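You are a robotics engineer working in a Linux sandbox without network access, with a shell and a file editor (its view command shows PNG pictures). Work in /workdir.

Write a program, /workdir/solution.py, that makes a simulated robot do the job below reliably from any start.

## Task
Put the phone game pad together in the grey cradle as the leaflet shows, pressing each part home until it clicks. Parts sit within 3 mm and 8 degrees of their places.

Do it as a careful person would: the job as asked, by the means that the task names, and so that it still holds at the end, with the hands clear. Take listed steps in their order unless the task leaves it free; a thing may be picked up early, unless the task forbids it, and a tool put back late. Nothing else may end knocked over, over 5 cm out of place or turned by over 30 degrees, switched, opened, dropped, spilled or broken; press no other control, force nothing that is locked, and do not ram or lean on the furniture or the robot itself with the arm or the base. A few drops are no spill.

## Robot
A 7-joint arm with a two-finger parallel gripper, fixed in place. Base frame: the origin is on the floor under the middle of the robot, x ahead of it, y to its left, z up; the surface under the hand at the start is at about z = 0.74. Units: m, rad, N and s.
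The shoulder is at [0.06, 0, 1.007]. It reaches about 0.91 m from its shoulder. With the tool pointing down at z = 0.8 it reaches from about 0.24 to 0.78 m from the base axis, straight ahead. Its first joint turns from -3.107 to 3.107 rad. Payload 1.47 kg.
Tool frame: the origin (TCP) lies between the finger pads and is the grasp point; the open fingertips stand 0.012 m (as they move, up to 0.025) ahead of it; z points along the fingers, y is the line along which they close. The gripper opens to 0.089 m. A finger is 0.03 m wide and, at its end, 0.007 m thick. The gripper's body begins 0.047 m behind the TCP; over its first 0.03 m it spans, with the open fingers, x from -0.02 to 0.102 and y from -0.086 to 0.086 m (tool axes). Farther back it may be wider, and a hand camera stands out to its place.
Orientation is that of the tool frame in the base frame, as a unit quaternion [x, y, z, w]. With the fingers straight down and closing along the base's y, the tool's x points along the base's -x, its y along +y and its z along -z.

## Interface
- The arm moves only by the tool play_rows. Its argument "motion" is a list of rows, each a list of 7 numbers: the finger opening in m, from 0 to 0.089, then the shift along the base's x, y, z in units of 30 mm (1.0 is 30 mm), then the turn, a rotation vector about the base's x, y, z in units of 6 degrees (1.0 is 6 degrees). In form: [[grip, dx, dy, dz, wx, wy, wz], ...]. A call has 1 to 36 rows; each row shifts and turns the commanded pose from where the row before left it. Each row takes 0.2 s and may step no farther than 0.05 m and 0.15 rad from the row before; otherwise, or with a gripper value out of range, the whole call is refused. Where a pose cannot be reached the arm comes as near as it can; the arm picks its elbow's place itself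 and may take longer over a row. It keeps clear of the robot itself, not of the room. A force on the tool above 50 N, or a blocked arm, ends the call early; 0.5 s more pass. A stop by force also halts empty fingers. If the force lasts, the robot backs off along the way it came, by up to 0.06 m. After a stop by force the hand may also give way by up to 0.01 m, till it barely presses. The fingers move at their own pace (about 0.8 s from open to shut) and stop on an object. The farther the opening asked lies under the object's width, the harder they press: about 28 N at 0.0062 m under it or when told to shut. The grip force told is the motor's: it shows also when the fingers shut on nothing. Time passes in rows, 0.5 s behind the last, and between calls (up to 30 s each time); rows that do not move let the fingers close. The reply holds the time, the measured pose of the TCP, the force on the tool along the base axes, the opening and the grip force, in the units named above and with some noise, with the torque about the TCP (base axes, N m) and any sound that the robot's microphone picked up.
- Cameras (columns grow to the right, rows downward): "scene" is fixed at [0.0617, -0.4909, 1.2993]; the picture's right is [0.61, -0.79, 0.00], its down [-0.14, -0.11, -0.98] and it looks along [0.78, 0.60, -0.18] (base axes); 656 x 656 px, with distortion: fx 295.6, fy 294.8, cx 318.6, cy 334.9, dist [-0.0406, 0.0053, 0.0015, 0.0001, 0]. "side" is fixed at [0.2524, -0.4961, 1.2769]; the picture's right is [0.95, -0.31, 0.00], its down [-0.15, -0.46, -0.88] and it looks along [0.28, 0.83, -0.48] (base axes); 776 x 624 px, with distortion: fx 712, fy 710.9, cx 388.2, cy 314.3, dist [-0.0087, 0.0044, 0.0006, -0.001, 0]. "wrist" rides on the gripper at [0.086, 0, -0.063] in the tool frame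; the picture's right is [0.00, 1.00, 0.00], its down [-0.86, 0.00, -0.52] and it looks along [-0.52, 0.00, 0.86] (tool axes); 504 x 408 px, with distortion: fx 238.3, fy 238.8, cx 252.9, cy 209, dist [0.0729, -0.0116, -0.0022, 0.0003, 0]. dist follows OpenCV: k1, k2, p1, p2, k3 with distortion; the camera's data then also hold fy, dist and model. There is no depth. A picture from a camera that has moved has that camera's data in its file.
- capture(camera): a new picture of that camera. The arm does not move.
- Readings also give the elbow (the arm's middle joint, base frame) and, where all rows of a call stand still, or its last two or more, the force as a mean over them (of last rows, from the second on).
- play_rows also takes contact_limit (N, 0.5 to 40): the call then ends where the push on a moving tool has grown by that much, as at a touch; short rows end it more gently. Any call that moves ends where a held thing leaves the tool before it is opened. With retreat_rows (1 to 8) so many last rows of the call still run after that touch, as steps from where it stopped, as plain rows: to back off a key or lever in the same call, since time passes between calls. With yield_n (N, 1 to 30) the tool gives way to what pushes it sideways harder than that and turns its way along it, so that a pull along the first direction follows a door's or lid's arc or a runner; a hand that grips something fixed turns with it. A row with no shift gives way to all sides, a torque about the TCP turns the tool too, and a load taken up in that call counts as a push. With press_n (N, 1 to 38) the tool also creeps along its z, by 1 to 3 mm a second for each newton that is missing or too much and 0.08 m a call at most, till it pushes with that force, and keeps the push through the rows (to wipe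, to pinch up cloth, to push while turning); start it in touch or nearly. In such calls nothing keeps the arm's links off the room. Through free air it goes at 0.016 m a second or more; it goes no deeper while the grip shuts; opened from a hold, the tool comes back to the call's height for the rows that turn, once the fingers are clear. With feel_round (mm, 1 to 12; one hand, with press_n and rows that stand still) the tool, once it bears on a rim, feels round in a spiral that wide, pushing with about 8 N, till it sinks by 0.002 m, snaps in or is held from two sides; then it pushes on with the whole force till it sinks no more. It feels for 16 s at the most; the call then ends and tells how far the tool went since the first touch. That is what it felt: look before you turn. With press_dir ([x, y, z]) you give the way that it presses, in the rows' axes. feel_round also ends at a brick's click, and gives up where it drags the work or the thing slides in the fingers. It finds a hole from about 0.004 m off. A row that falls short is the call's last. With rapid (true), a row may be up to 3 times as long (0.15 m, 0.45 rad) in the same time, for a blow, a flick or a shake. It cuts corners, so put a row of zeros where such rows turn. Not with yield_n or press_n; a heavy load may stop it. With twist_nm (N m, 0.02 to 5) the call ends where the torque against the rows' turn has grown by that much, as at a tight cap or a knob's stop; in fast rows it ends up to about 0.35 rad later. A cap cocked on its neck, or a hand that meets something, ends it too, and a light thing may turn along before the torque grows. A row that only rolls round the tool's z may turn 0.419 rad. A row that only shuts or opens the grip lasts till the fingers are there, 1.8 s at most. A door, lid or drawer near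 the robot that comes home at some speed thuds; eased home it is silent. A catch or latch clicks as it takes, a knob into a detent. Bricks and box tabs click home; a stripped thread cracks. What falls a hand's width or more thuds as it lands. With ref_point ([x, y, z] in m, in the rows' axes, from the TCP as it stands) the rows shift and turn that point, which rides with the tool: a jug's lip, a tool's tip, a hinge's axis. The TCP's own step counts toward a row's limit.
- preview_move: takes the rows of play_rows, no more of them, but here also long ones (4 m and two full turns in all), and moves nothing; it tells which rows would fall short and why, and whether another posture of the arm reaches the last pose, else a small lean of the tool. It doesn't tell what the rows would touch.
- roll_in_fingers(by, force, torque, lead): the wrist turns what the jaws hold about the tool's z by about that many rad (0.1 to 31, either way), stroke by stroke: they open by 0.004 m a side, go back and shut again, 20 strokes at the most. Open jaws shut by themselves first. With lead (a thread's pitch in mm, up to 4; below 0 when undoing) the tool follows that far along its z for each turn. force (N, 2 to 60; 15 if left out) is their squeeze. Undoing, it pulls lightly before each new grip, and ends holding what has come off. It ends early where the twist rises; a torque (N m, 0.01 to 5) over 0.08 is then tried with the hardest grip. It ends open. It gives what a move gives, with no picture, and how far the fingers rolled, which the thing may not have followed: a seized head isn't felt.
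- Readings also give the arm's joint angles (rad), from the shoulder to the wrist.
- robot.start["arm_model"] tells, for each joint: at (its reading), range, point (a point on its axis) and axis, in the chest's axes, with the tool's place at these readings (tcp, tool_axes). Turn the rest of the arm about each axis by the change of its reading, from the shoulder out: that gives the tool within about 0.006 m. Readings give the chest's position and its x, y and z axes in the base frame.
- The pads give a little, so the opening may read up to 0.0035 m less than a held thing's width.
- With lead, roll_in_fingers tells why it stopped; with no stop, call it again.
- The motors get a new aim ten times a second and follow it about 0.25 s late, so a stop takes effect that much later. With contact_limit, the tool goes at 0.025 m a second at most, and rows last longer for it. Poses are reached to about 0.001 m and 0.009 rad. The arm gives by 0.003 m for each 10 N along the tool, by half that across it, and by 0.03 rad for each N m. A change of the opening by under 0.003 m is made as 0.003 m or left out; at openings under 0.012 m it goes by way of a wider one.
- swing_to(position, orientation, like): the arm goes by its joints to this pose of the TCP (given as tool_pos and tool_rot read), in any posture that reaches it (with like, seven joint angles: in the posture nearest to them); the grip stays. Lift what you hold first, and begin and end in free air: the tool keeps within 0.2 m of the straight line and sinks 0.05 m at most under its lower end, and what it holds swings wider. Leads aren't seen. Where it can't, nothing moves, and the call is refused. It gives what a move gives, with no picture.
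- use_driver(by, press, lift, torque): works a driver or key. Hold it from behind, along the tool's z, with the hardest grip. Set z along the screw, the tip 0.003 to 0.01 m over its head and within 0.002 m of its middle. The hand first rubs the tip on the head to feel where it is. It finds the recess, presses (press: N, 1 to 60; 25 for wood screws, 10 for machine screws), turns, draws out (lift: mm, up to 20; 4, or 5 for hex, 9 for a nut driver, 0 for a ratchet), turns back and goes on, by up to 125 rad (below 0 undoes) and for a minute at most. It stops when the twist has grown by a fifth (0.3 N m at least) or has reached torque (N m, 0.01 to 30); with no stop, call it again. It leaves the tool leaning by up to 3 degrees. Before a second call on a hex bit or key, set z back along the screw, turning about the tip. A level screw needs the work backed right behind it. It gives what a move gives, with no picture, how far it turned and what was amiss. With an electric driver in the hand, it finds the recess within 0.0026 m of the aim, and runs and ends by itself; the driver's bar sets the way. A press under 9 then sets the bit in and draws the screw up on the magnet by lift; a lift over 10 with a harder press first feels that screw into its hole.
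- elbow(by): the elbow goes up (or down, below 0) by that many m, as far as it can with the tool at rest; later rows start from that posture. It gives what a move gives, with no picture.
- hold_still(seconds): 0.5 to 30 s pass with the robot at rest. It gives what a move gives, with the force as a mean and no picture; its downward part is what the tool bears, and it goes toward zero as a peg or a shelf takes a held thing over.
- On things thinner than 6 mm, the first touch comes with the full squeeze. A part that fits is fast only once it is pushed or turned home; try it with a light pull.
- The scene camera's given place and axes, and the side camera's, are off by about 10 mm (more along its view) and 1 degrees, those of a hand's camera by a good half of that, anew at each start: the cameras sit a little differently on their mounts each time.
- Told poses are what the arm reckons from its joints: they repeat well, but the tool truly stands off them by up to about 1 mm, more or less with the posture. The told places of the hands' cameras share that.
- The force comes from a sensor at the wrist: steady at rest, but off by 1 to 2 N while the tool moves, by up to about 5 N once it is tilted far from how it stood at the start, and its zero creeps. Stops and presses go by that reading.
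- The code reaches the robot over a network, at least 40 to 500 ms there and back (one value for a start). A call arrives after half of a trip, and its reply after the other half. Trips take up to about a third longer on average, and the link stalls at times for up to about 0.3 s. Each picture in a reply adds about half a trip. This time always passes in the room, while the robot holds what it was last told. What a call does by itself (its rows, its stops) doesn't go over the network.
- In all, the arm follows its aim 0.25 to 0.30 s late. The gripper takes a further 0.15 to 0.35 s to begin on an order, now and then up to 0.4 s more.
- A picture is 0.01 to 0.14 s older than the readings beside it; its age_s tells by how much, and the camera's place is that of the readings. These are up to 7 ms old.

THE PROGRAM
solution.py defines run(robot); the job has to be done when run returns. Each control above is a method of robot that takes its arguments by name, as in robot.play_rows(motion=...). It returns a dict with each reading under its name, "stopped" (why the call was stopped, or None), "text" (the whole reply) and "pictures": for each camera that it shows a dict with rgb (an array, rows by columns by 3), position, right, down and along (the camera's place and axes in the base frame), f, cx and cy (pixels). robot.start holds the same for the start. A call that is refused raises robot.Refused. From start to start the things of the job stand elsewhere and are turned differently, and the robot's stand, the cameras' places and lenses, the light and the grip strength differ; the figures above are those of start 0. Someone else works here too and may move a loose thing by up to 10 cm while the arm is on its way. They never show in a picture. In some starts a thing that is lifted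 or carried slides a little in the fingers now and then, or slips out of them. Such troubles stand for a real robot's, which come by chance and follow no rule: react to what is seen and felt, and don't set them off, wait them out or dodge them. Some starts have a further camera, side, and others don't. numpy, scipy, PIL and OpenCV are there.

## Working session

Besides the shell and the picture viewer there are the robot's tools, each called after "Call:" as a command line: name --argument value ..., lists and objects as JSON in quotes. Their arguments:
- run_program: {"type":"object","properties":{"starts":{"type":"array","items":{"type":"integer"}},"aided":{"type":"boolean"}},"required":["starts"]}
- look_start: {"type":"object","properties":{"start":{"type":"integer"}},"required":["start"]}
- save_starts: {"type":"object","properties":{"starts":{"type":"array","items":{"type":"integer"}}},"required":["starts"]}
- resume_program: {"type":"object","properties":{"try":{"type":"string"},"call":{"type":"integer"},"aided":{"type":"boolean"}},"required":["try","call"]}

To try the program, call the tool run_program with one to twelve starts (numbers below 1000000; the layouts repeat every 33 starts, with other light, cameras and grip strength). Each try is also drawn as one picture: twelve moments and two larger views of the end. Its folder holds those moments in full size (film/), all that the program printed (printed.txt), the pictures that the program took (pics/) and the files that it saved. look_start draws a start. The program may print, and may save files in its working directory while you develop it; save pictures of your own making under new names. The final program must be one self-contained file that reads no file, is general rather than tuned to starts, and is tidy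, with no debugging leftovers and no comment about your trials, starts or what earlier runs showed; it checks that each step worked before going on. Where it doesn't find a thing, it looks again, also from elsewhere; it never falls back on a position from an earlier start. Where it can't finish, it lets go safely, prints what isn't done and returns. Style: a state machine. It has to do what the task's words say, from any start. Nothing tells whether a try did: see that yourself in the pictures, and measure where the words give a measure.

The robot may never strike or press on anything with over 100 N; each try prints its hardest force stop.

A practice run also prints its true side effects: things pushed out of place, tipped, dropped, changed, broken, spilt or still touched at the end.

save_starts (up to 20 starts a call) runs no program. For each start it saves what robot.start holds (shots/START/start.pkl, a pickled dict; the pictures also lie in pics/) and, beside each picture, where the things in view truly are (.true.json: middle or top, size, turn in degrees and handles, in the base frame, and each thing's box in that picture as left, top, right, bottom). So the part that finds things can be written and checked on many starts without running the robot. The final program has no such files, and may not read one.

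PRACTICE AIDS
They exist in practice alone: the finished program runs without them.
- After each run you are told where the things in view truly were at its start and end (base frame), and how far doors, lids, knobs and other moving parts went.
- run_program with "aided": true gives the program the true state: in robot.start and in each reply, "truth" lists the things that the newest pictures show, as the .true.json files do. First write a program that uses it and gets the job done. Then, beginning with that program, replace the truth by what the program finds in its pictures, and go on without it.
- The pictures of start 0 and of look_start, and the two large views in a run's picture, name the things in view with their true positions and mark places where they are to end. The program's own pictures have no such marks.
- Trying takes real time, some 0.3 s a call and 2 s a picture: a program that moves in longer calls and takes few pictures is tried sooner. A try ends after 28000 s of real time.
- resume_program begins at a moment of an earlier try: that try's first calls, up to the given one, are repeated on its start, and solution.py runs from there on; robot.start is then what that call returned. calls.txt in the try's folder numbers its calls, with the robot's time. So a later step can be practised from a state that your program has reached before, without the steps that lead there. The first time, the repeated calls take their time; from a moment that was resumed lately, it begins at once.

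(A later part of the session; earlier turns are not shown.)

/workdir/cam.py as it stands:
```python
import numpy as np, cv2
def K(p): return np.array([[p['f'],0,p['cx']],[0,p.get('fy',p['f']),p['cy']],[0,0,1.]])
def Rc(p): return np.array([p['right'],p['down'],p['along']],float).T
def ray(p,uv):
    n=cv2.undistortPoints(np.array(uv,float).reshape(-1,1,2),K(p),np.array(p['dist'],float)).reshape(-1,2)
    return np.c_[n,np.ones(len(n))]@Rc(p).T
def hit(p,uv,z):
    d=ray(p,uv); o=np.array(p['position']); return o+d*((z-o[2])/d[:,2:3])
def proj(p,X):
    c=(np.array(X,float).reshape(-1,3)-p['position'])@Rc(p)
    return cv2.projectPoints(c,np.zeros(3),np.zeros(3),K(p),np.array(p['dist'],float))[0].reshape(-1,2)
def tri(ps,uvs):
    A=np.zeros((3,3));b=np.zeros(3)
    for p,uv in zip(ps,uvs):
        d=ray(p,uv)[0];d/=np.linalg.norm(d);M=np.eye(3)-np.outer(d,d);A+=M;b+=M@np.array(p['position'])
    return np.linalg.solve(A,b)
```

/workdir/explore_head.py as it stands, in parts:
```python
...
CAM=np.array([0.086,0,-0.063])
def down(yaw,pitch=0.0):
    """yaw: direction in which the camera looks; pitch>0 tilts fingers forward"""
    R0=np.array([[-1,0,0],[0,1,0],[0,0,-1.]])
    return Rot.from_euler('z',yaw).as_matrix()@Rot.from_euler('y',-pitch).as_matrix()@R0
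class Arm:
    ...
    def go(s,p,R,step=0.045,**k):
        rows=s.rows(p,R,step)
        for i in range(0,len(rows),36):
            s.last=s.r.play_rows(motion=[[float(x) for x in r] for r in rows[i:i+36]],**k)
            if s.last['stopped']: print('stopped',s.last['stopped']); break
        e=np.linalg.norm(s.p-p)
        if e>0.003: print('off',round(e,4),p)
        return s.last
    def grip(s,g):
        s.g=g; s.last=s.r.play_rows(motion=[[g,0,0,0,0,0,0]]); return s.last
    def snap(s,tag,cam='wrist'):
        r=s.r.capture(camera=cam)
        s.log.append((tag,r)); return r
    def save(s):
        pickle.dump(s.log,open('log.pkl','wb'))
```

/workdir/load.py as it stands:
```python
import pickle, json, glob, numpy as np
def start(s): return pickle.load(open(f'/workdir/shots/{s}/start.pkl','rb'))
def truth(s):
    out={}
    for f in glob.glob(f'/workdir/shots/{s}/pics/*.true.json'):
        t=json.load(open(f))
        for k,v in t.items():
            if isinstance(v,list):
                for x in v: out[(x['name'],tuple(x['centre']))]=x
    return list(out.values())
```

```bash
cd /workdir; python3 - <<'E'
import pickle,cv2,numpy as np
from cam import *
L=pickle.load(open('runs/005_start19/log.pkl','rb'))
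D={t:r for t,r in L}
from load import *
C={}
for x in truth(19)[::-1]: C[x['name']]=x['centre']
C.update({'cradle':[0.55,-0.11,0.755],'clip':[0.378,-0.223,0.75],'holder':[0.52,-0.365,0.755]})
def crop(t,w,h,s):
    p=D[t]['pictures']['wrist']; u,v=proj(p,C[t.split('_')[0]])[0]
    im=cv2.getRectSubPix(np.ascontiguousarray(p['rgb'][:,:,::-1]),(w,h),(float(u),float(v)))
    im=(255*(im/255.)**0.6).astype(np.uint8)
    return cv2.resize(im[::-1,::-1],None,fx=s,fy=s,interpolation=cv2.INTER_CUBIC)
cv2.imwrite('v/a.png',np.vstack([np.hstack([crop(n+'_'+k,330,200,2) for k in('top','obl','side')]) for n in ['pad shell','pad circuit board','pad cover','cradle']]))
cv2.imwrite('v/b.png',np.vstack([np.hstack([crop(n+'_'+k,70,70,4) for n in ['rumble motor','stick module','steering key','red button','white button','thumb cap']]) for k in('top','obl','side')]))
cv2.imwrite('v/c.png',np.vstack([np.hstack([crop(n+'_'+k,200,200,2.5) for k in('top','obl','side')]) for n in ['clip','holder','pouch cell']]))
E
```

```text
(no output)
```

View /workdir/v/a.png

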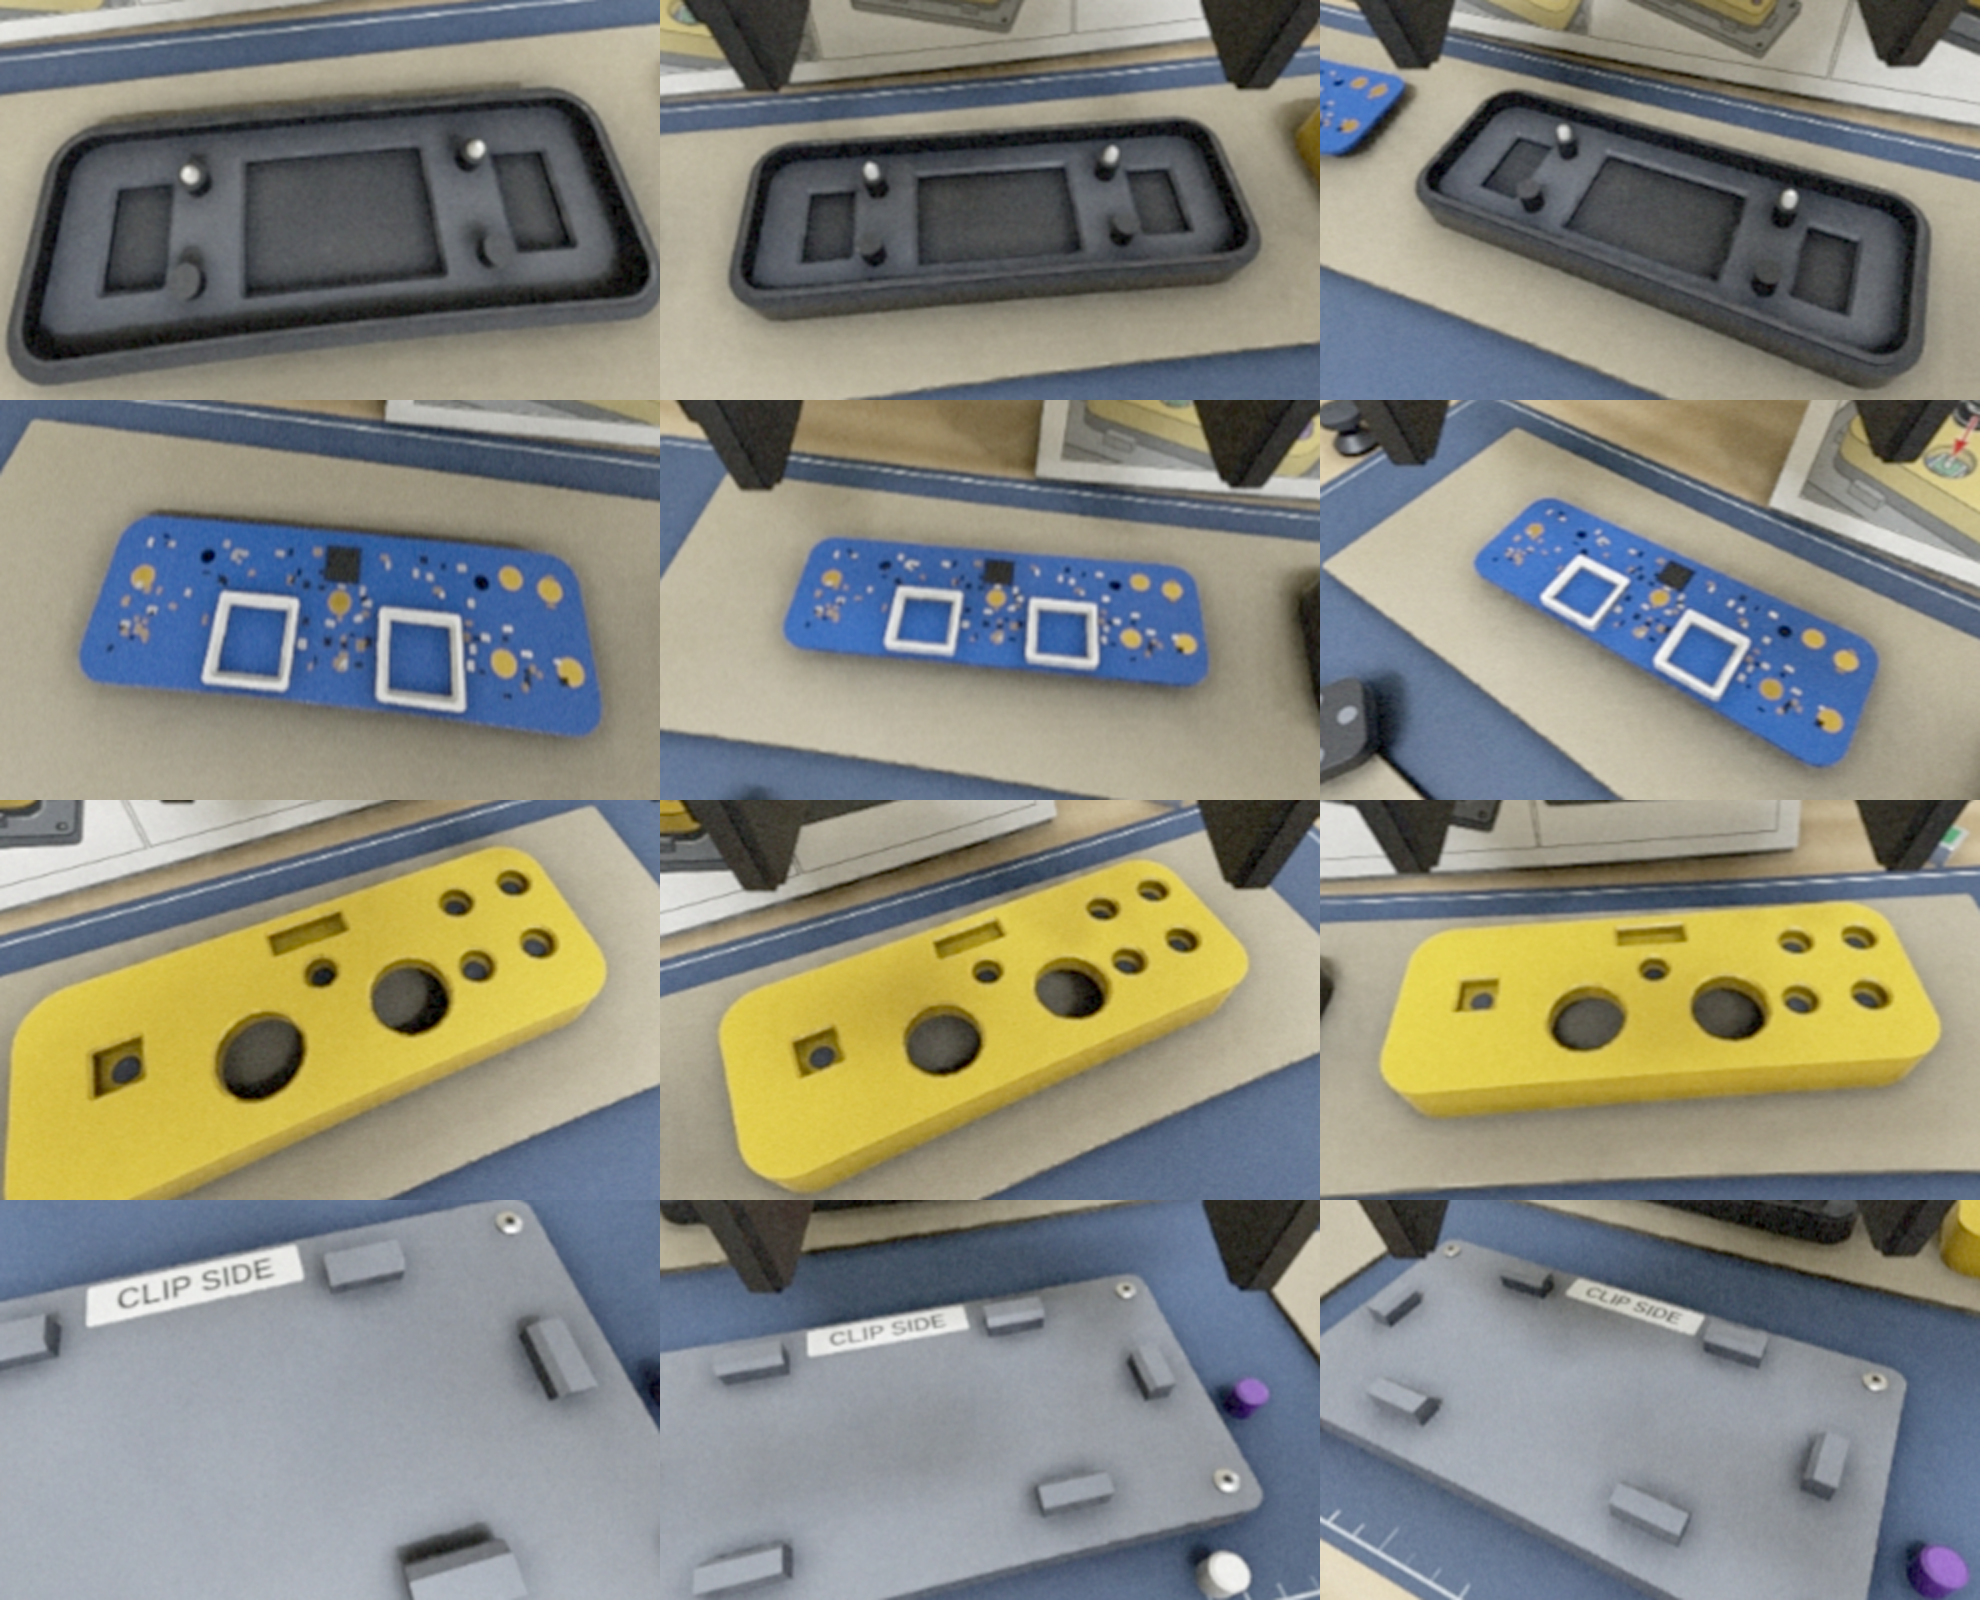

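View /workdir/v/b.png

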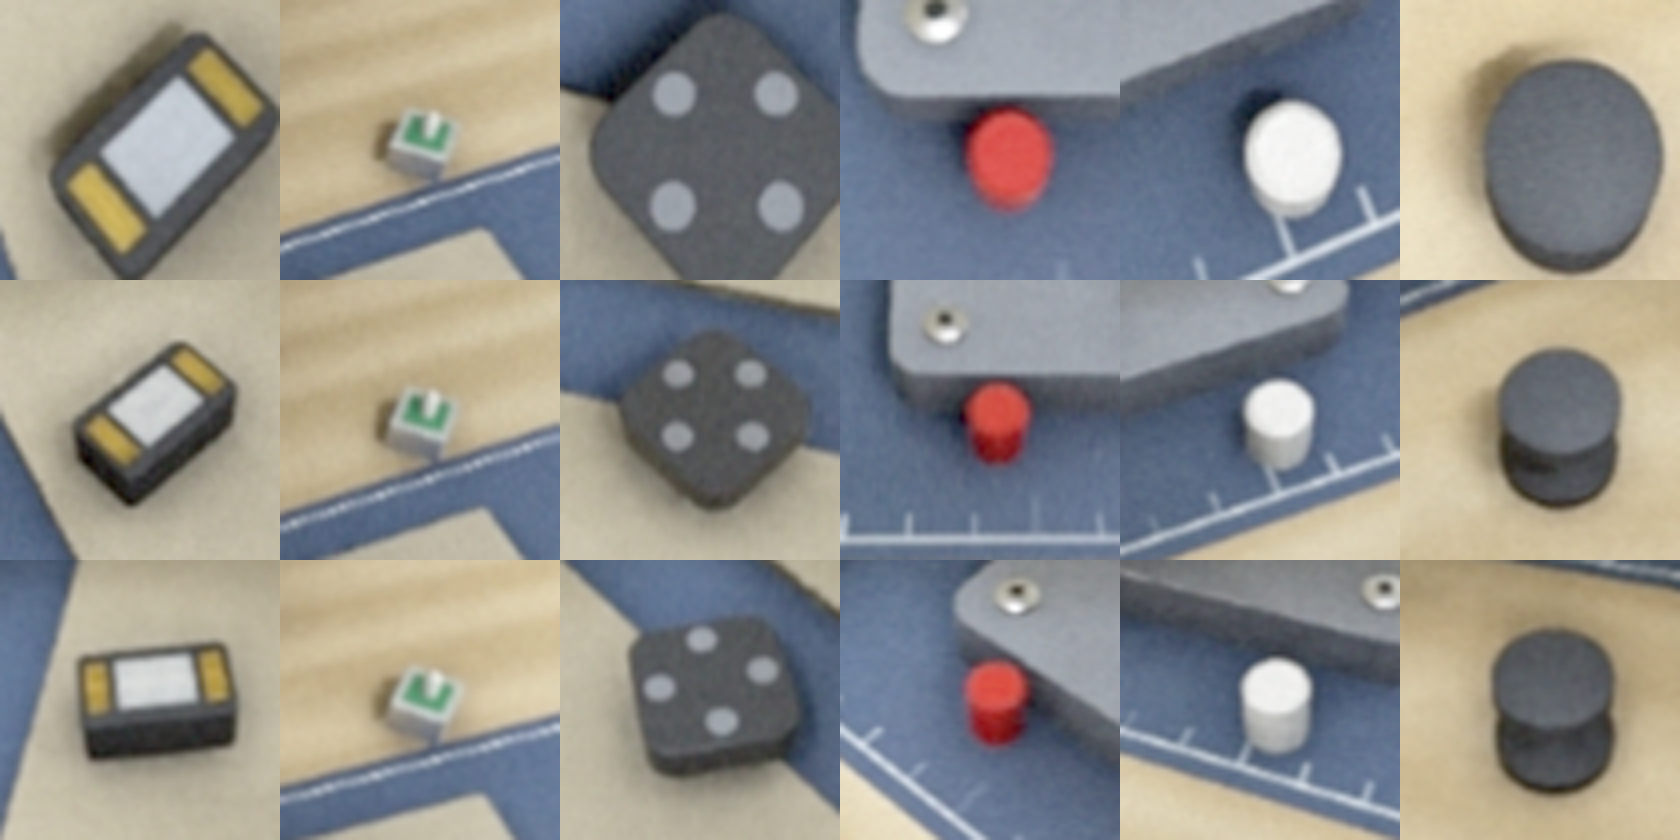

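View /workdir/v/c.png

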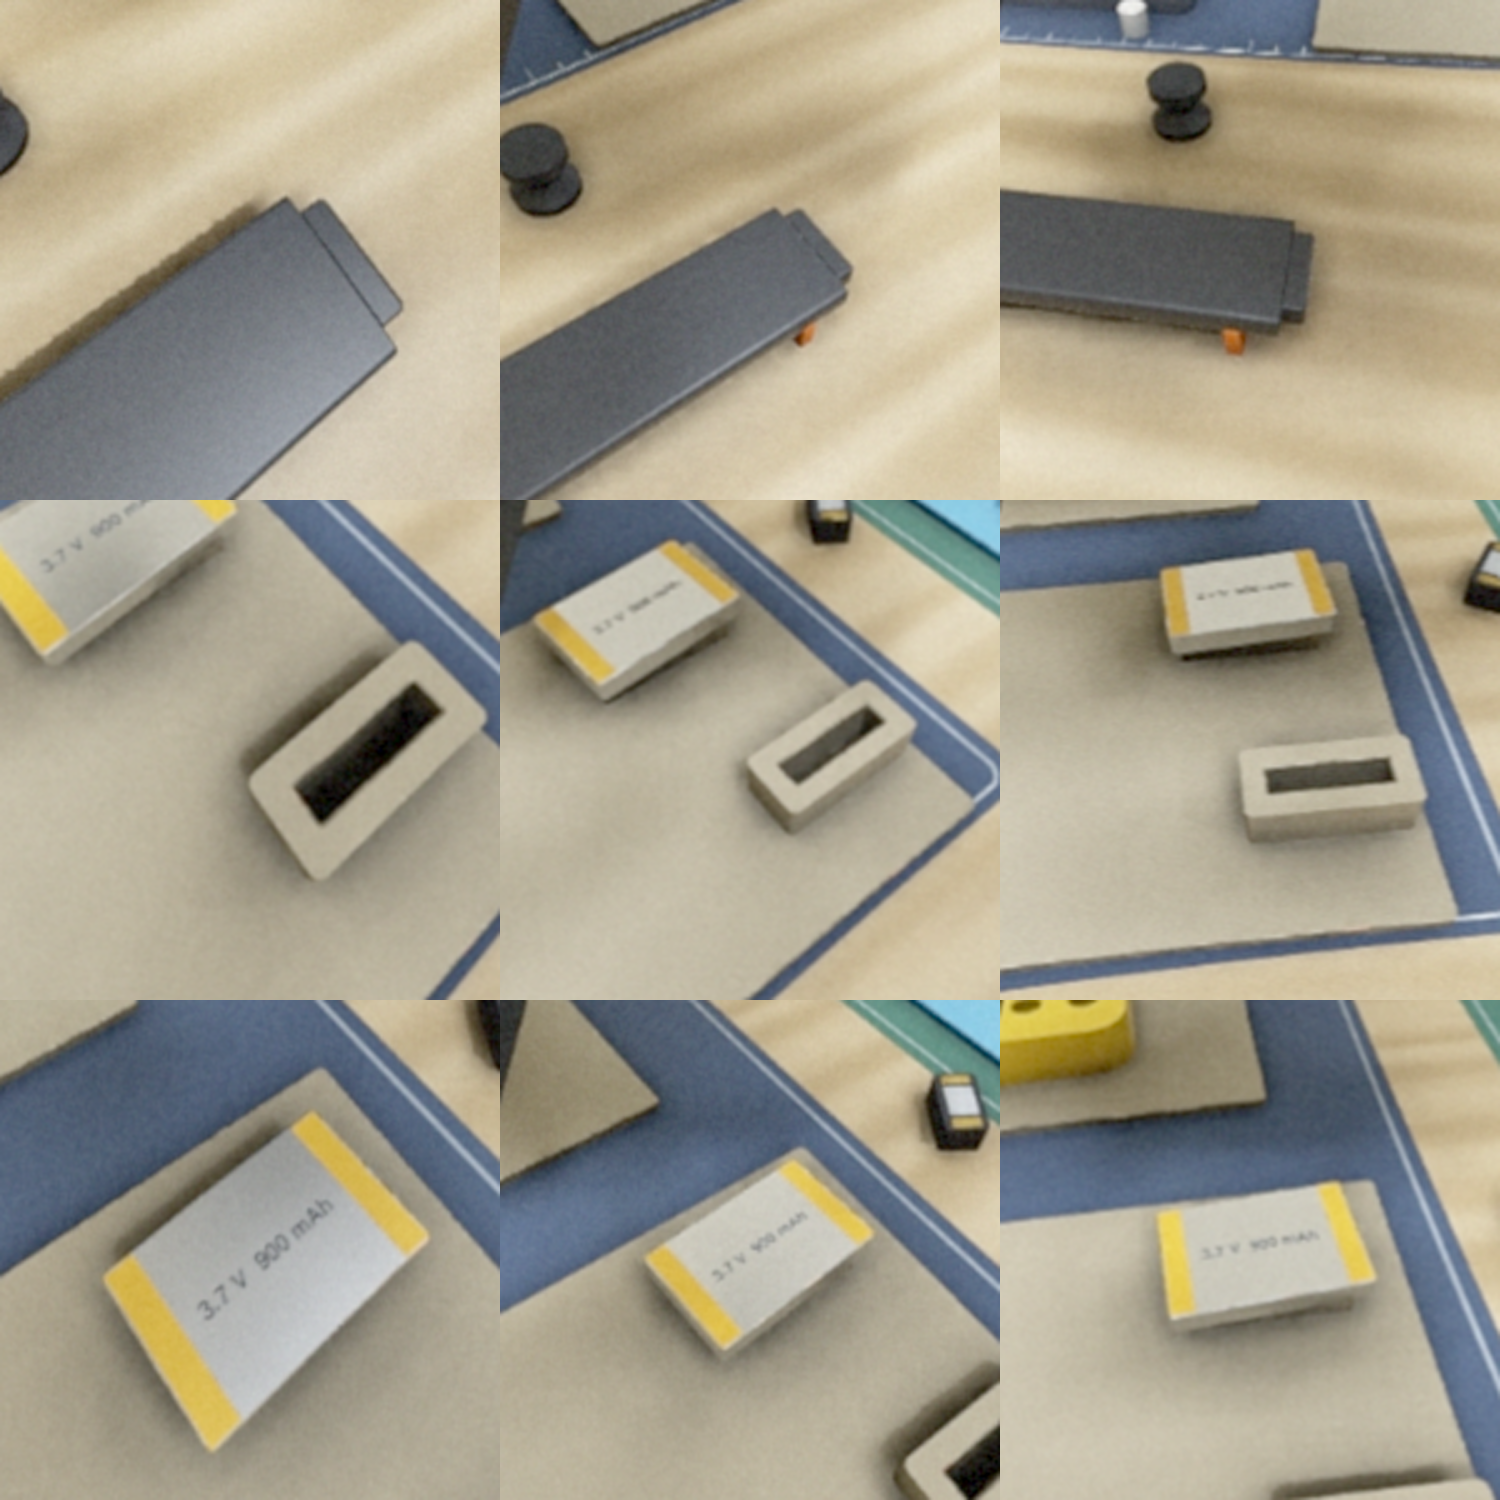

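```bash
cd /workdir; python3 - <<'E'
from load import *
for s in range(33):
    T=truth(s); o=[]
    for x in T:
        c=np.array(x['centre']); r=np.hypot(c[0]-0.06,c[1]); az=np.degrees(np.arctan2(c[1],c[0]-0.06))
        if r>0.70 or r<0.3: o.append(f"{x['name'].split()[-1] if 'button' not in x['name'] else 'btn'} r{r:.3f} rel{(x['yaw']-az+90)%180-90:.0f}")
        if x['tilt']>0: o.append(f"[{x['name']} tilt {x['tilt']}]")
    print(s,'; '.join(o))
import collections
z=collections.defaultdict(collections.Counter)
for s in range(33):
    for x in truth(s): z[x['name']][tuple(x['foot_top_z'])]+=1
for k,v in z.items(): print(k,dict(v))
print(start(0)['arm_model']['range']); print(start(1)['arm_model'])
E
```

```text
0 board r0.836 rel53; key r0.713 rel-78; btn r0.852 rel-47; cap r0.847 rel-22
1 board r0.761 rel62; [stick module tilt 19]
2 board r0.719 rel68; [red button tilt 90]
3 [thumb cap tilt 17]
4 board r0.811 rel63; [pad cover tilt 3]; cap r0.841 rel-83
5 [stick module tilt 14]
6 shell r0.734 rel37; board r0.820 rel61; key r0.835 rel-83
7 shell r0.705 rel77; [rumble motor tilt 90]; board r0.758 rel69; btn r0.718 rel-20; cap r0.707 rel-31
8 [rumble motor tilt 10]; board r0.790 rel57; key r0.767 rel-45; [steering key tilt 38]
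9 shell r0.720 rel61; board r0.815 rel55; [pad cover tilt 4]; btn r0.767 rel22; btn r0.738 rel31; [white button tilt 90]; cap r0.850 rel21
10 board r0.709 rel68; cap r0.751 rel45
11 board r0.767 rel61; btn r0.721 rel-89
12 board r0.754 rel62; key r0.751 rel-58
13 shell r0.722 rel74; board r0.782 rel66; cover r0.700 rel-87; btn r0.733 rel-73; cap r0.794 rel9
14 [rumble motor tilt 14]; board r0.754 rel63; btn r0.798 rel-37
15 board r0.767 rel61; btn r0.757 rel-17
16 [teal button tilt 90]
17 board r0.746 rel65; btn r0.714 rel-26; [thumb cap tilt 17]
18 board r0.710 rel81; cover r0.731 rel-71; btn r0.743 rel43
19 module r0.812 rel-17
20 board r0.725 rel66; cap r0.727 rel-58
21 board r0.862 rel64; module r0.718 rel-37; cover r0.790 rel51; btn r0.734 rel-31; btn r0.714 rel33; btn r0.842 rel-43; [purple button tilt 90]
22 shell r0.716 rel-73; cell r0.716 rel-61; board r0.769 rel82; cover r0.821 rel-83; btn r0.705 rel88; cap r0.737 rel23
23 board r0.711 rel66; module r0.296 rel-26
24 board r0.752 rel64; [orange button tilt 90]; cap r0.781 rel-69
25 board r0.758 rel60; btn r0.762 rel-8; btn r0.739 rel-14; cap r0.862 rel-46
26 board r0.765 rel60; btn r0.774 rel-16; [teal button tilt 90]
27 board r0.785 rel58; module r0.718 rel8; btn r0.710 rel29; btn r0.832 rel-58; cap r0.759 rel-2; cap r0.834 rel-67
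28 board r0.788 rel64
29 btn r0.725 rel80
30 [rumble motor tilt 15]; btn r0.730 rel-3
31 [rumble motor tilt 15]; board r0.709 rel68; module r0.732 rel31; btn r0.281 rel-12; [teal button tilt 90]; btn r0.740 rel-11; btn r0.765 rel-89
32 board r0.760 rel63; btn r0.805 rel69; btn r0.759 rel18
pad shell {(0.744, 0.764): 31, (0.74, 0.76): 2}
pouch cell {(0.752, 0.759): 33}
rumble motor {(0.74, 0.751): 51, (0.74, 0.754): 1, (0.74, 0.755): 1, (0.744, 0.755): 10, (0.74, 0.757): 3}
pad circuit board {(0.752, 0.757): 33}
stick module {(0.74, 0.757): 54, (0.74, 0.762): 1, (0.744, 0.761): 10, (0.74, 0.761): 1}
pad cover {(0.744, 0.762): 29, (0.74, 0.766): 1, (0.74, 0.765): 1, (0.74, 0.758): 2}
steering key {(0.74, 0.753): 26, (0.744, 0.757): 6, (0.736, 0.761): 1}
red button {(0.74, 0.751): 27, (0.738, 0.751): 1, (0.744, 0.755): 5}
orange button {(0.74, 0.752): 27, (0.744, 0.756): 5, (0.739, 0.751): 1}
teal button {(0.74, 0.752): 23, (0.744, 0.756): 7, (0.739, 0.751): 2, (0.738, 0.752): 1}
purple button {(0.74, 0.752): 25, (0.744, 0.756): 7, (0.739, 0.751): 1}
white button {(0.74, 0.752): 27, (0.744, 0.756): 5, (0.739, 0.751): 1}
thumb cap {(0.74, 0.759): 52, (0.74, 0.764): 1, (0.744, 0.763): 12, (0.739, 0.765): 1}
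[[-3.05433, 3.05433], [-2.02458, 2.05949], [-3.05433, 3.05433], [-0.05236, 3.15905], [-3.05433, 3.05433], [-1.65806, 3.10669], [-3.05433, 3.05433]]
{'at': [-0.7833, -0.07365, -0.01623, 2.0382, -0.00122, 1.17688, 2.34084], 'range': [[-3.05433, 3.05433], [-2.02458, 2.05949], [-3.05433, 3.05433], [-0.05236, 3.15905], [-3.05433, 3.05433], [-1.65806, 3.10669], [-3.05433, 3.05433]], 'point': [[0.06, 0.0, 0.0], [0.06, 0.0, 0.0], [0.0447, 0.0152, 0.2922], [0.0812, -0.0223, 0.2961], [0.3225, -0.2704, 0.2362], [0.3225, -0.2704, 0.2362], [0.3755, -0.3249, 0.1393]], 'axis': [[0.0, 0.0, 1.0], [0.7056, 0.7086, 0.0], [-0.0521, 0.0519, 0.9973], [0.717, 0.6971, 0.0012], [0.6441, -0.6618, -0.3836], [0.7166, 0.6974, 0.0], [0.0002, -0.0002, -1.0]], 'slides': [False, False, False, False, False, False, False], 'tcp': [0.3755, -0.3249, -0.0105], 'tool_axes': [[-1.0, -0.0018, -0.0002], [-0.0018, 1.0, -0.0002], [0.0002, -0.0002, -1.0]]}
```

```bash
cd /workdir
cat > kin.py <<'E'
import numpy as np
from scipy.spatial.transform import Rotation as Rot
def skew(a): return np.array([[0,-a[2],a[1]],[a[2],0,-a[0]],[-a[1],a[0],0]])
class Kin:
    def __init__(s,start):
        m=start['arm_model']; s.at=np.array(m['at']); s.lim=np.array(m['range'])
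        c=np.array(start['chest position']); A=np.array(start['chest axes']).T
        s.pt=np.array(m['point'])@A.T+c; s.ax=np.array(m['axis'])@A.T; s.ax/=np.linalg.norm(s.ax,axis=1)[:,None]
        s.tcp=A@np.array(m['tcp'])+c; s.R=Rot.from_matrix(A@np.array(m['tool_axes']).T).as_matrix()
        s.K=[skew(a) for a in s.ax]
    def fk(s,q):
        R=np.eye(3); t=np.zeros(3); P=[];Z=[]
        for i in range(7):
            P.append(R@s.pt[i]+t); Z.append(R@s.ax[i])
            d=q[i]-s.at[i]; Ri=np.eye(3)+np.sin(d)*s.K[i]+(1-np.cos(d))*s.K[i]@s.K[i]
            t=t+R@(s.pt[i]-Ri@s.pt[i]); R=R@Ri
        return R@s.tcp+t,R@s.R,np.array(P),np.array(Z)
    def ik(s,p,R,q,n=100):
        q=np.array(q,float)
        for _ in range(n):
            pp,RR,P,Z=s.fk(q); e=np.r_[p-pp,0.3*Rot.from_matrix(R@RR.T).as_rotvec()]
            J=np.r_[np.cross(Z,pp-P).T,0.3*Z.T]
            Ji=J.T@np.linalg.inv(J@J.T+1e-4*np.eye(6))
            dq=Ji@e+(np.eye(7)-Ji@J)@(-0.3*q*np.array([0,0,1,0,0.0,0,0]))
            q=q+dq*min(1,0.3/np.abs(dq).max()); q[:6]=np.clip(q[:6],s.lim[:6,0]+.02,s.lim[:6,1]-.02)
            if np.abs(dq).max()<1e-4: break
        q[6]=(q[6]+np.pi)%(2*np.pi)-np.pi
        return q,np.linalg.norm(e)
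E
python3 - <<'E'
from load import *; from kin import *
np.set_printoptions(precision=4,suppress=True,linewidth=150)
for s in (0,1,19):
    k=Kin(start(s)); p,R,P,Z=k.fk(np.zeros(7)); print(p,R.round(3).tolist()); print(np.c_[P,Z])
E
python3 - <<'E'
from load import *; import cv2
ims=[]
for s in [1,2,4,9,10,12,16,21,22,24,30,32]:
    im=start(s)['pictures']['scene']['rgb'][:,:,::-1]
    im=cv2.resize(im,(440,440),interpolation=cv2.INTER_AREA).copy(); cv2.putText(im,str(s),(5,20),0,0.7,(0,0,255),2); ims.append(im)
cv2.imwrite('v/a.png',np.vstack([np.hstack(ims[i:i+4]) for i in (0,4,8)]))
E
```

```text
[-0.041   0.0002  1.8895] [[-1.0, 0.0, 0.0], [-0.0, -1.0, 0.0], [0.0, 0.0, 1.0]]
[[ 0.06    0.0002  1.0071  0.      0.      1.    ]
 [ 0.06    0.0002  1.0071 -0.0003  1.      0.    ]
 [ 0.06    0.0002  1.3     0.      0.      1.    ]
 [ 0.1125  0.0002  1.3001 -0.0004  1.     -0.    ]
 [ 0.0349  0.0002  1.6426  0.0001  0.0001  1.    ]
 [ 0.0349  0.0002  1.6426 -0.0004  1.     -0.    ]
 [-0.041   0.0002  1.7397  0.0001  0.0001  1.    ]]
[-0.0411 -0.0001  1.8894] [[-1.0, -0.0, -0.0], [0.0, -1.0, -0.0], [-0.0, -0.0, 1.0]]
[[ 0.06    0.      1.0071  0.      0.      1.    ]
 [ 0.06    0.      1.0071 -0.      1.      0.    ]
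 [ 0.06   -0.      1.3001  0.      0.      1.    ]
 [ 0.1125  0.      1.3001 -0.      1.      0.    ]
 [ 0.035  -0.      1.6427 -0.0001  0.      1.    ]
 [ 0.035  -0.      1.6427  0.0001  1.      0.    ]
 [-0.041  -0.      1.7396 -0.0001 -0.      1.    ]]
[-0.0412  0.0002  1.8892] [[-1.0, 0.0, 0.0], [-0.0, -1.0, 0.0], [0.0, 0.0, 1.0]]
[[ 0.0598  0.0001  1.0069  0.      0.      1.    ]
 [ 0.0598  0.0001  1.0069 -0.0004  1.      0.    ]
 [ 0.0598  0.0001  1.2999  0.     -0.      1.    ]
 [ 0.1123  0.0002  1.2999 -0.0004  1.      0.    ]
 [ 0.0349  0.0001  1.6424  0.0001 -0.      1.    ]
 [ 0.0349  0.0001  1.6424 -0.0003  1.     -0.    ]
 [-0.0411  0.0001  1.7394  0.0001  0.      1.    ]]
```

View /workdir/v/a.png

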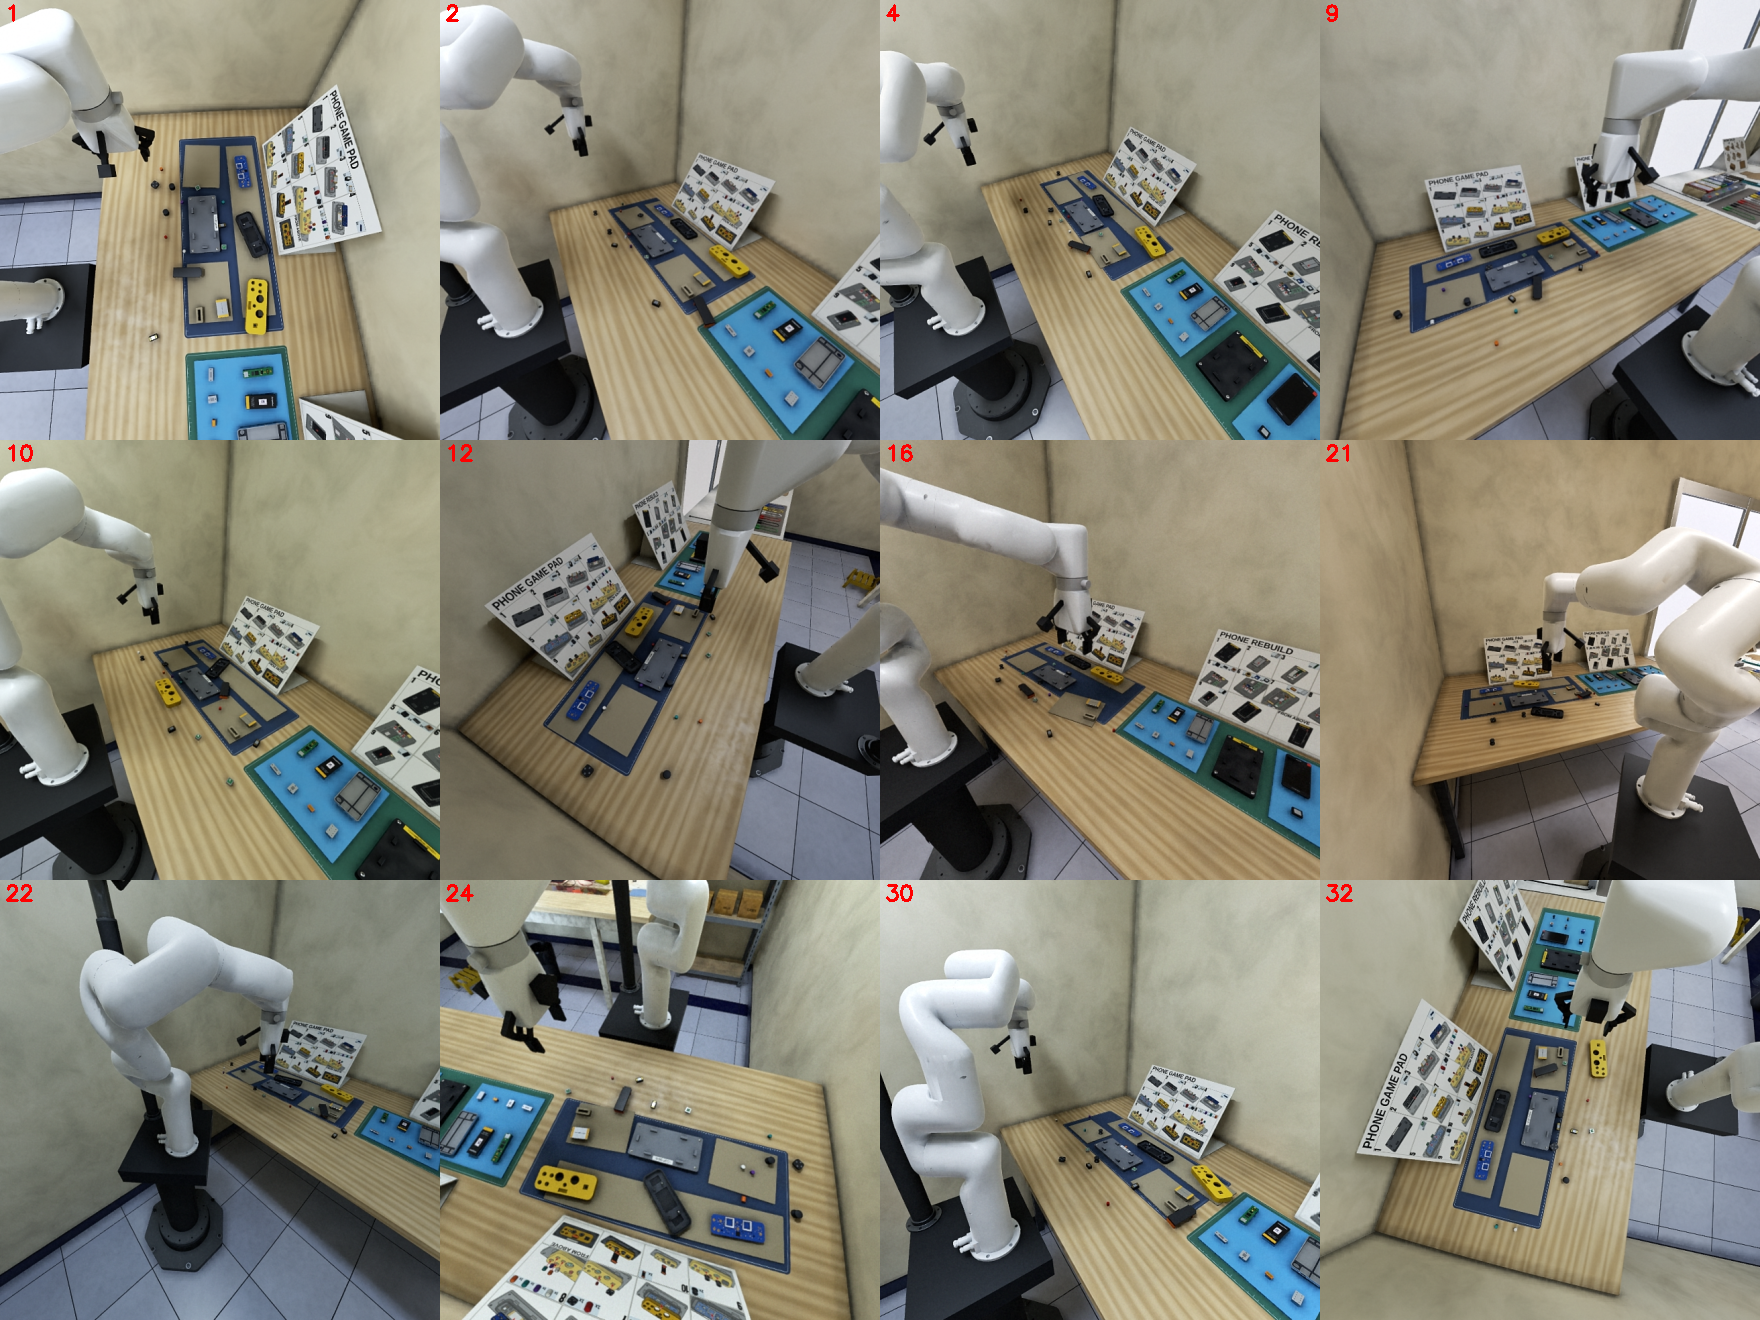

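```bash
cd /workdir; (cat explore_head.py kin.py; cat <<'E'
def run(robot):
    a=Arm(robot); k=Kin(robot.start)
    def solve(p,R):
        az=np.arctan2(p[1],p[0]-0.06)
        best=None
        for q5 in (0,1.5,-1.5):
            q,e=k.ik(p,R,[az,0.2,0,1.6,q5,1.2,0])
            if e<2e-4 and abs(q[6])<3.0: return q
    def swing(p,R,q):
        t=a.last['t']
        a.last=robot.swing_to(position=[float(x) for x in p],orientation=[float(x) for x in Rot.from_matrix(R).as_quat()],like=[float(x) for x in q])
        print('swing',round(a.last['t']-t,1),np.round(np.array(a.last['joint angles'])-q,2),np.round((a.p-p)*1000,1),a.last['stopped'])
    def view(tag,P,yaw,dist,pitch=0.0,off=0.0):
        R=down(yaw,pitch)
        look=R@np.array([-np.sin(0.546-off),0,np.cos(0.546-off)])
        p=np.array(P)-look*dist-R@CAM
        pts=np.array([[x,y,0.015] for x in(-.015,.015) for y in (-.055,.055)]+[[x,y,-.06] for x in(-.04,.04) for y in(-.086,.086)]+[[.11,y,z] for y in(-.02,.02) for z in(-.045,-.09)])@R.T+p
        if pts[:,2].min()<0.78 or ((pts-[0.785,0,0.74])@[-0.875,0,0.486]).min()<0.012: print('skip',tag,yaw,pitch); return
        q=solve(p,R)
        if q is None: print('far',tag,yaw,pitch); return
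        up=np.array([-0.03,0,0.06])
        q2=solve(p+up,R)
        if q2 is None: return
        a.go(a.p+up,a.R)
        swing(p+up,R,q2)
        a.go(p,R,step=0.03)
        a.last=robot.play_rows(motion=[[a.g,0,0,0,0,0,0]]*2)
        print(tag,np.round((a.p-p)*1000,1),np.round(Rot.from_matrix(a.R@R.T).as_rotvec(),3))
        a.snap(tag)
    items=[('cradle',[0.55,-0.075,0.75],0.17),('shell',[0.7,-0.07,0.755],0.155),('board',[0.7,0.105,0.755],0.15),('cover',[0.7,-0.258,0.76],0.15),('clip',[0.365,-0.2,0.75],0.14),('holder',[0.55,-0.38,0.755],0.145),('stick',[0.39,-0.363,0.748],0.135),('key',[0.616,0.155,0.75],0.135),('cap',[0.437,-0.189,0.749],0.135),('motor',[0.539,-0.249,0.749],0.135),('red',[0.496,0.001,0.745],0.135)]
    for n,c,d in items:
        az=np.arctan2(c[1],c[0]-0.06)
        view(n,c,az+0.25,d-0.02,0,0.45)
        view(n,c,az+0.3,d,0.6,0.1)
        view(n,c,az+1.5,d,0.5,0.1)
        view(n,c,az+3.0,d,0.0,0.1)
        view(n,c,az-1.5,d,0.1,0.2)
    a.go(a.p+[0,0,0.1],a.R)
    p=np.array([0.38,0.05,0.80]); R=down(1.0)
    swing(p+[0,0,.06],R,solve(p+[0,0,.06],R))
    for g in (0.089,0.06,0.04,0.025,0.012,0.0):
        a.go([0.38,0.05,0.775],R); a.grip(g); a.snap(f'g{g}')
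        r=a.go([0.38,0.05,0.745],R,contact_limit=3)
        print(g,r['opening'],r['tool_pos'],r['contact_force'],r['stopped'])
        r=robot.play_rows(motion=[[g,0,0,0,0,0,0]]*3); a.last=r
        print('   ',r['tool_pos'],r['contact_force'])
    a.go([0.38,0.05,0.80],R)
    print(a.last['text'])
    a.save()
E
) > solution.py
```

```text
(no output)
```

Call:
run_program --starts '[19]'

```text
start 19: the program ran to its end; ended at 408 s after 303 calls; force stops 0; side effects: none; picture: runs/006_start19/film.png
truly, at the start (base frame, m): pad shell middle [0.7, -0.07, 0.754], turned -92.0 degrees; pouch cell middle [0.578, -0.367, 0.756], turned -87.0 degrees; rumble motor middle [0.539, -0.249, 0.749], turned -165.0 degrees; rumble motor middle [0.588, -0.453, 0.745], turned -125.0 degrees; pad circuit board middle [0.7, 0.105, 0.754], turned -87.0 degrees; stick module middle [0.779, -0.378, 0.748], turned -45.0 degrees; stick module middle [0.39, -0.363, 0.748], turned 165.0 degrees; pad cover middle [0.7, -0.258, 0.753], turned -88.0 degrees; steering key middle [0.616, 0.155, 0.75], turned 60.0 degrees; red button middle [0.496, 0.001, 0.745], turned -169.0 degrees; orange button middle [0.408, -0.056, 0.746], turned -34.0 degrees; teal button middle [0.424, 0.144, 0.746], turned -46.0 degrees; purple button middle [0.538, -0.193, 0.746], turned -25.0 degrees; white button middle [0.488, -0.158, 0.746], turned -78.0 degrees; thumb cap middle [0.437, -0.189, 0.749], turned -27.0 degrees; thumb cap middle [0.703, 0.276, 0.749], turned 58.0 degrees
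truly, at the end (base frame, m): pad shell middle [0.7, -0.07, 0.754], turned -92.0 degrees; pouch cell middle [0.578, -0.367, 0.756], turned -87.0 degrees; rumble motor middle [0.539, -0.249, 0.749], turned -165.0 degrees; rumble motor middle [0.588, -0.453, 0.745], turned -125.0 degrees; pad circuit board middle [0.7, 0.105, 0.754], turned -87.0 degrees; stick module middle [0.779, -0.378, 0.748], turned -45.0 degrees; stick module middle [0.39, -0.363, 0.748], turned 165.0 degrees; pad cover middle [0.7, -0.258, 0.753], turned -88.0 degrees; steering key middle [0.616, 0.155, 0.75], turned 60.0 degrees; red button middle [0.496, 0.001, 0.745], turned -169.0 degrees; orange button middle [0.408, -0.056, 0.746], turned -34.0 degrees; teal button middle [0.424, 0.144, 0.746], turned -46.0 degrees; purple button middle [0.538, -0.193, 0.746], turned -25.0 degrees; white button middle [0.488, -0.158, 0.746], turned -78.0 degrees; thumb cap middle [0.45, -0.118, 0.749], turned -26.0 degrees; thumb cap middle [0.703, 0.276, 0.749], turned 58.0 degrees
ow's line, as far along as the tool got
off 0.0156 [0.38, 0.05, 0.745]
0.06 0.06 [0.3803, 0.0502, 0.7606] [-0.2, -0.9, 1.5] stopped in row 1: the force on the tool changed by as much as was asked; the commanded pose now lies on the row's line, as far along as the tool got
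    [0.3803, 0.0503, 0.7607] [0.0, -0.8, 1.4]
stopped stopped in row 1: the force on the tool changed by as much as was asked; the commanded pose now lies on the row's line, as far along as the tool got
off 0.0187 [0.38, 0.05, 0.745]
0.04 0.0401 [0.3801, 0.0498, 0.7637] [-0.3, -0.5, 1.1] stopped in row 1: the force on the tool changed by as much as was asked; the commanded pose now lies on the row's line, as far along as the tool got
    [0.3801, 0.0499, 0.7637] [-0.2, -0.6, 0.9]
stopped stopped in row 1: the force on the tool changed by as much as was asked; the commanded pose now lies on the row's line, as far along as the tool got
off 0.0197 [0.38, 0.05, 0.745]
0.025 0.0249 [0.3805, 0.0498, 0.7647] [0.0, -0.4, 0.9] stopped in row 1: the force on the tool changed by as much as was asked; the commanded pose now lies on the row's line, as far along as the tool got
    [0.3803, 0.0498, 0.7648] [0.1, -0.4, 0.7]
stopped stopped in row 1: the force on the tool changed by as much as was asked; the commanded pose now lies on the row's line, as far along as the tool got
off 0.0198 [0.38, 0.05, 0.745]
0.012 0.012 [0.3805, 0.0507, 0.7648] [0.0, -0.1, 1.5] stopped in row 1: the force on the tool changed by as much as was asked; the commanded pose now lies on the row's line, as far along as the tool got
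    [0.3799, 0.0499, 0.7647] [-0.1, -0.2, 0.3]
stopped stopped in row 1: the force on the tool changed by as much as was asked; the commanded pose now lies on the row's line, as far along as the tool got
off 0.0189 [0.38, 0.05, 0.745]
0.0 0.0 [0.3817, 0.0508, 0.7638] [-0.2, -0.2, 1.4] stopped in row 1: the force on the tool changed by as much as was asked; the commanded pose now lies on the row's line, as far along as the tool got
    [0.38, 0.0506, 0.764] [-0.1, -0.2, 0.3]
t: 407.9
tool_pos: [0.3798, 0.0497, 0.7992]
tool_rot: [-0.478, 0.878, 0.0, 0.002]
contact_force: [0.2, 0.0, 0.5]
moment: [0.01, 0.02, 0.0]
opening: 0.0
gripper_force: 22.5
joint angles: [0.091, -0.147, 0.066, 2.768, 0.023, 0.517, 2.283]
elbow: [0.0689, 0.0039, 1.3048]
joints allow a turn about the tool's z of: [0.873, -6.109]
chest position: [-0.0002, 0.0001, 1.0069]
chest axes: [[1.0, 0.0, 0.0], [0.0, 1.0, 0.0], [0.0, 0.0, 1.0]]
```

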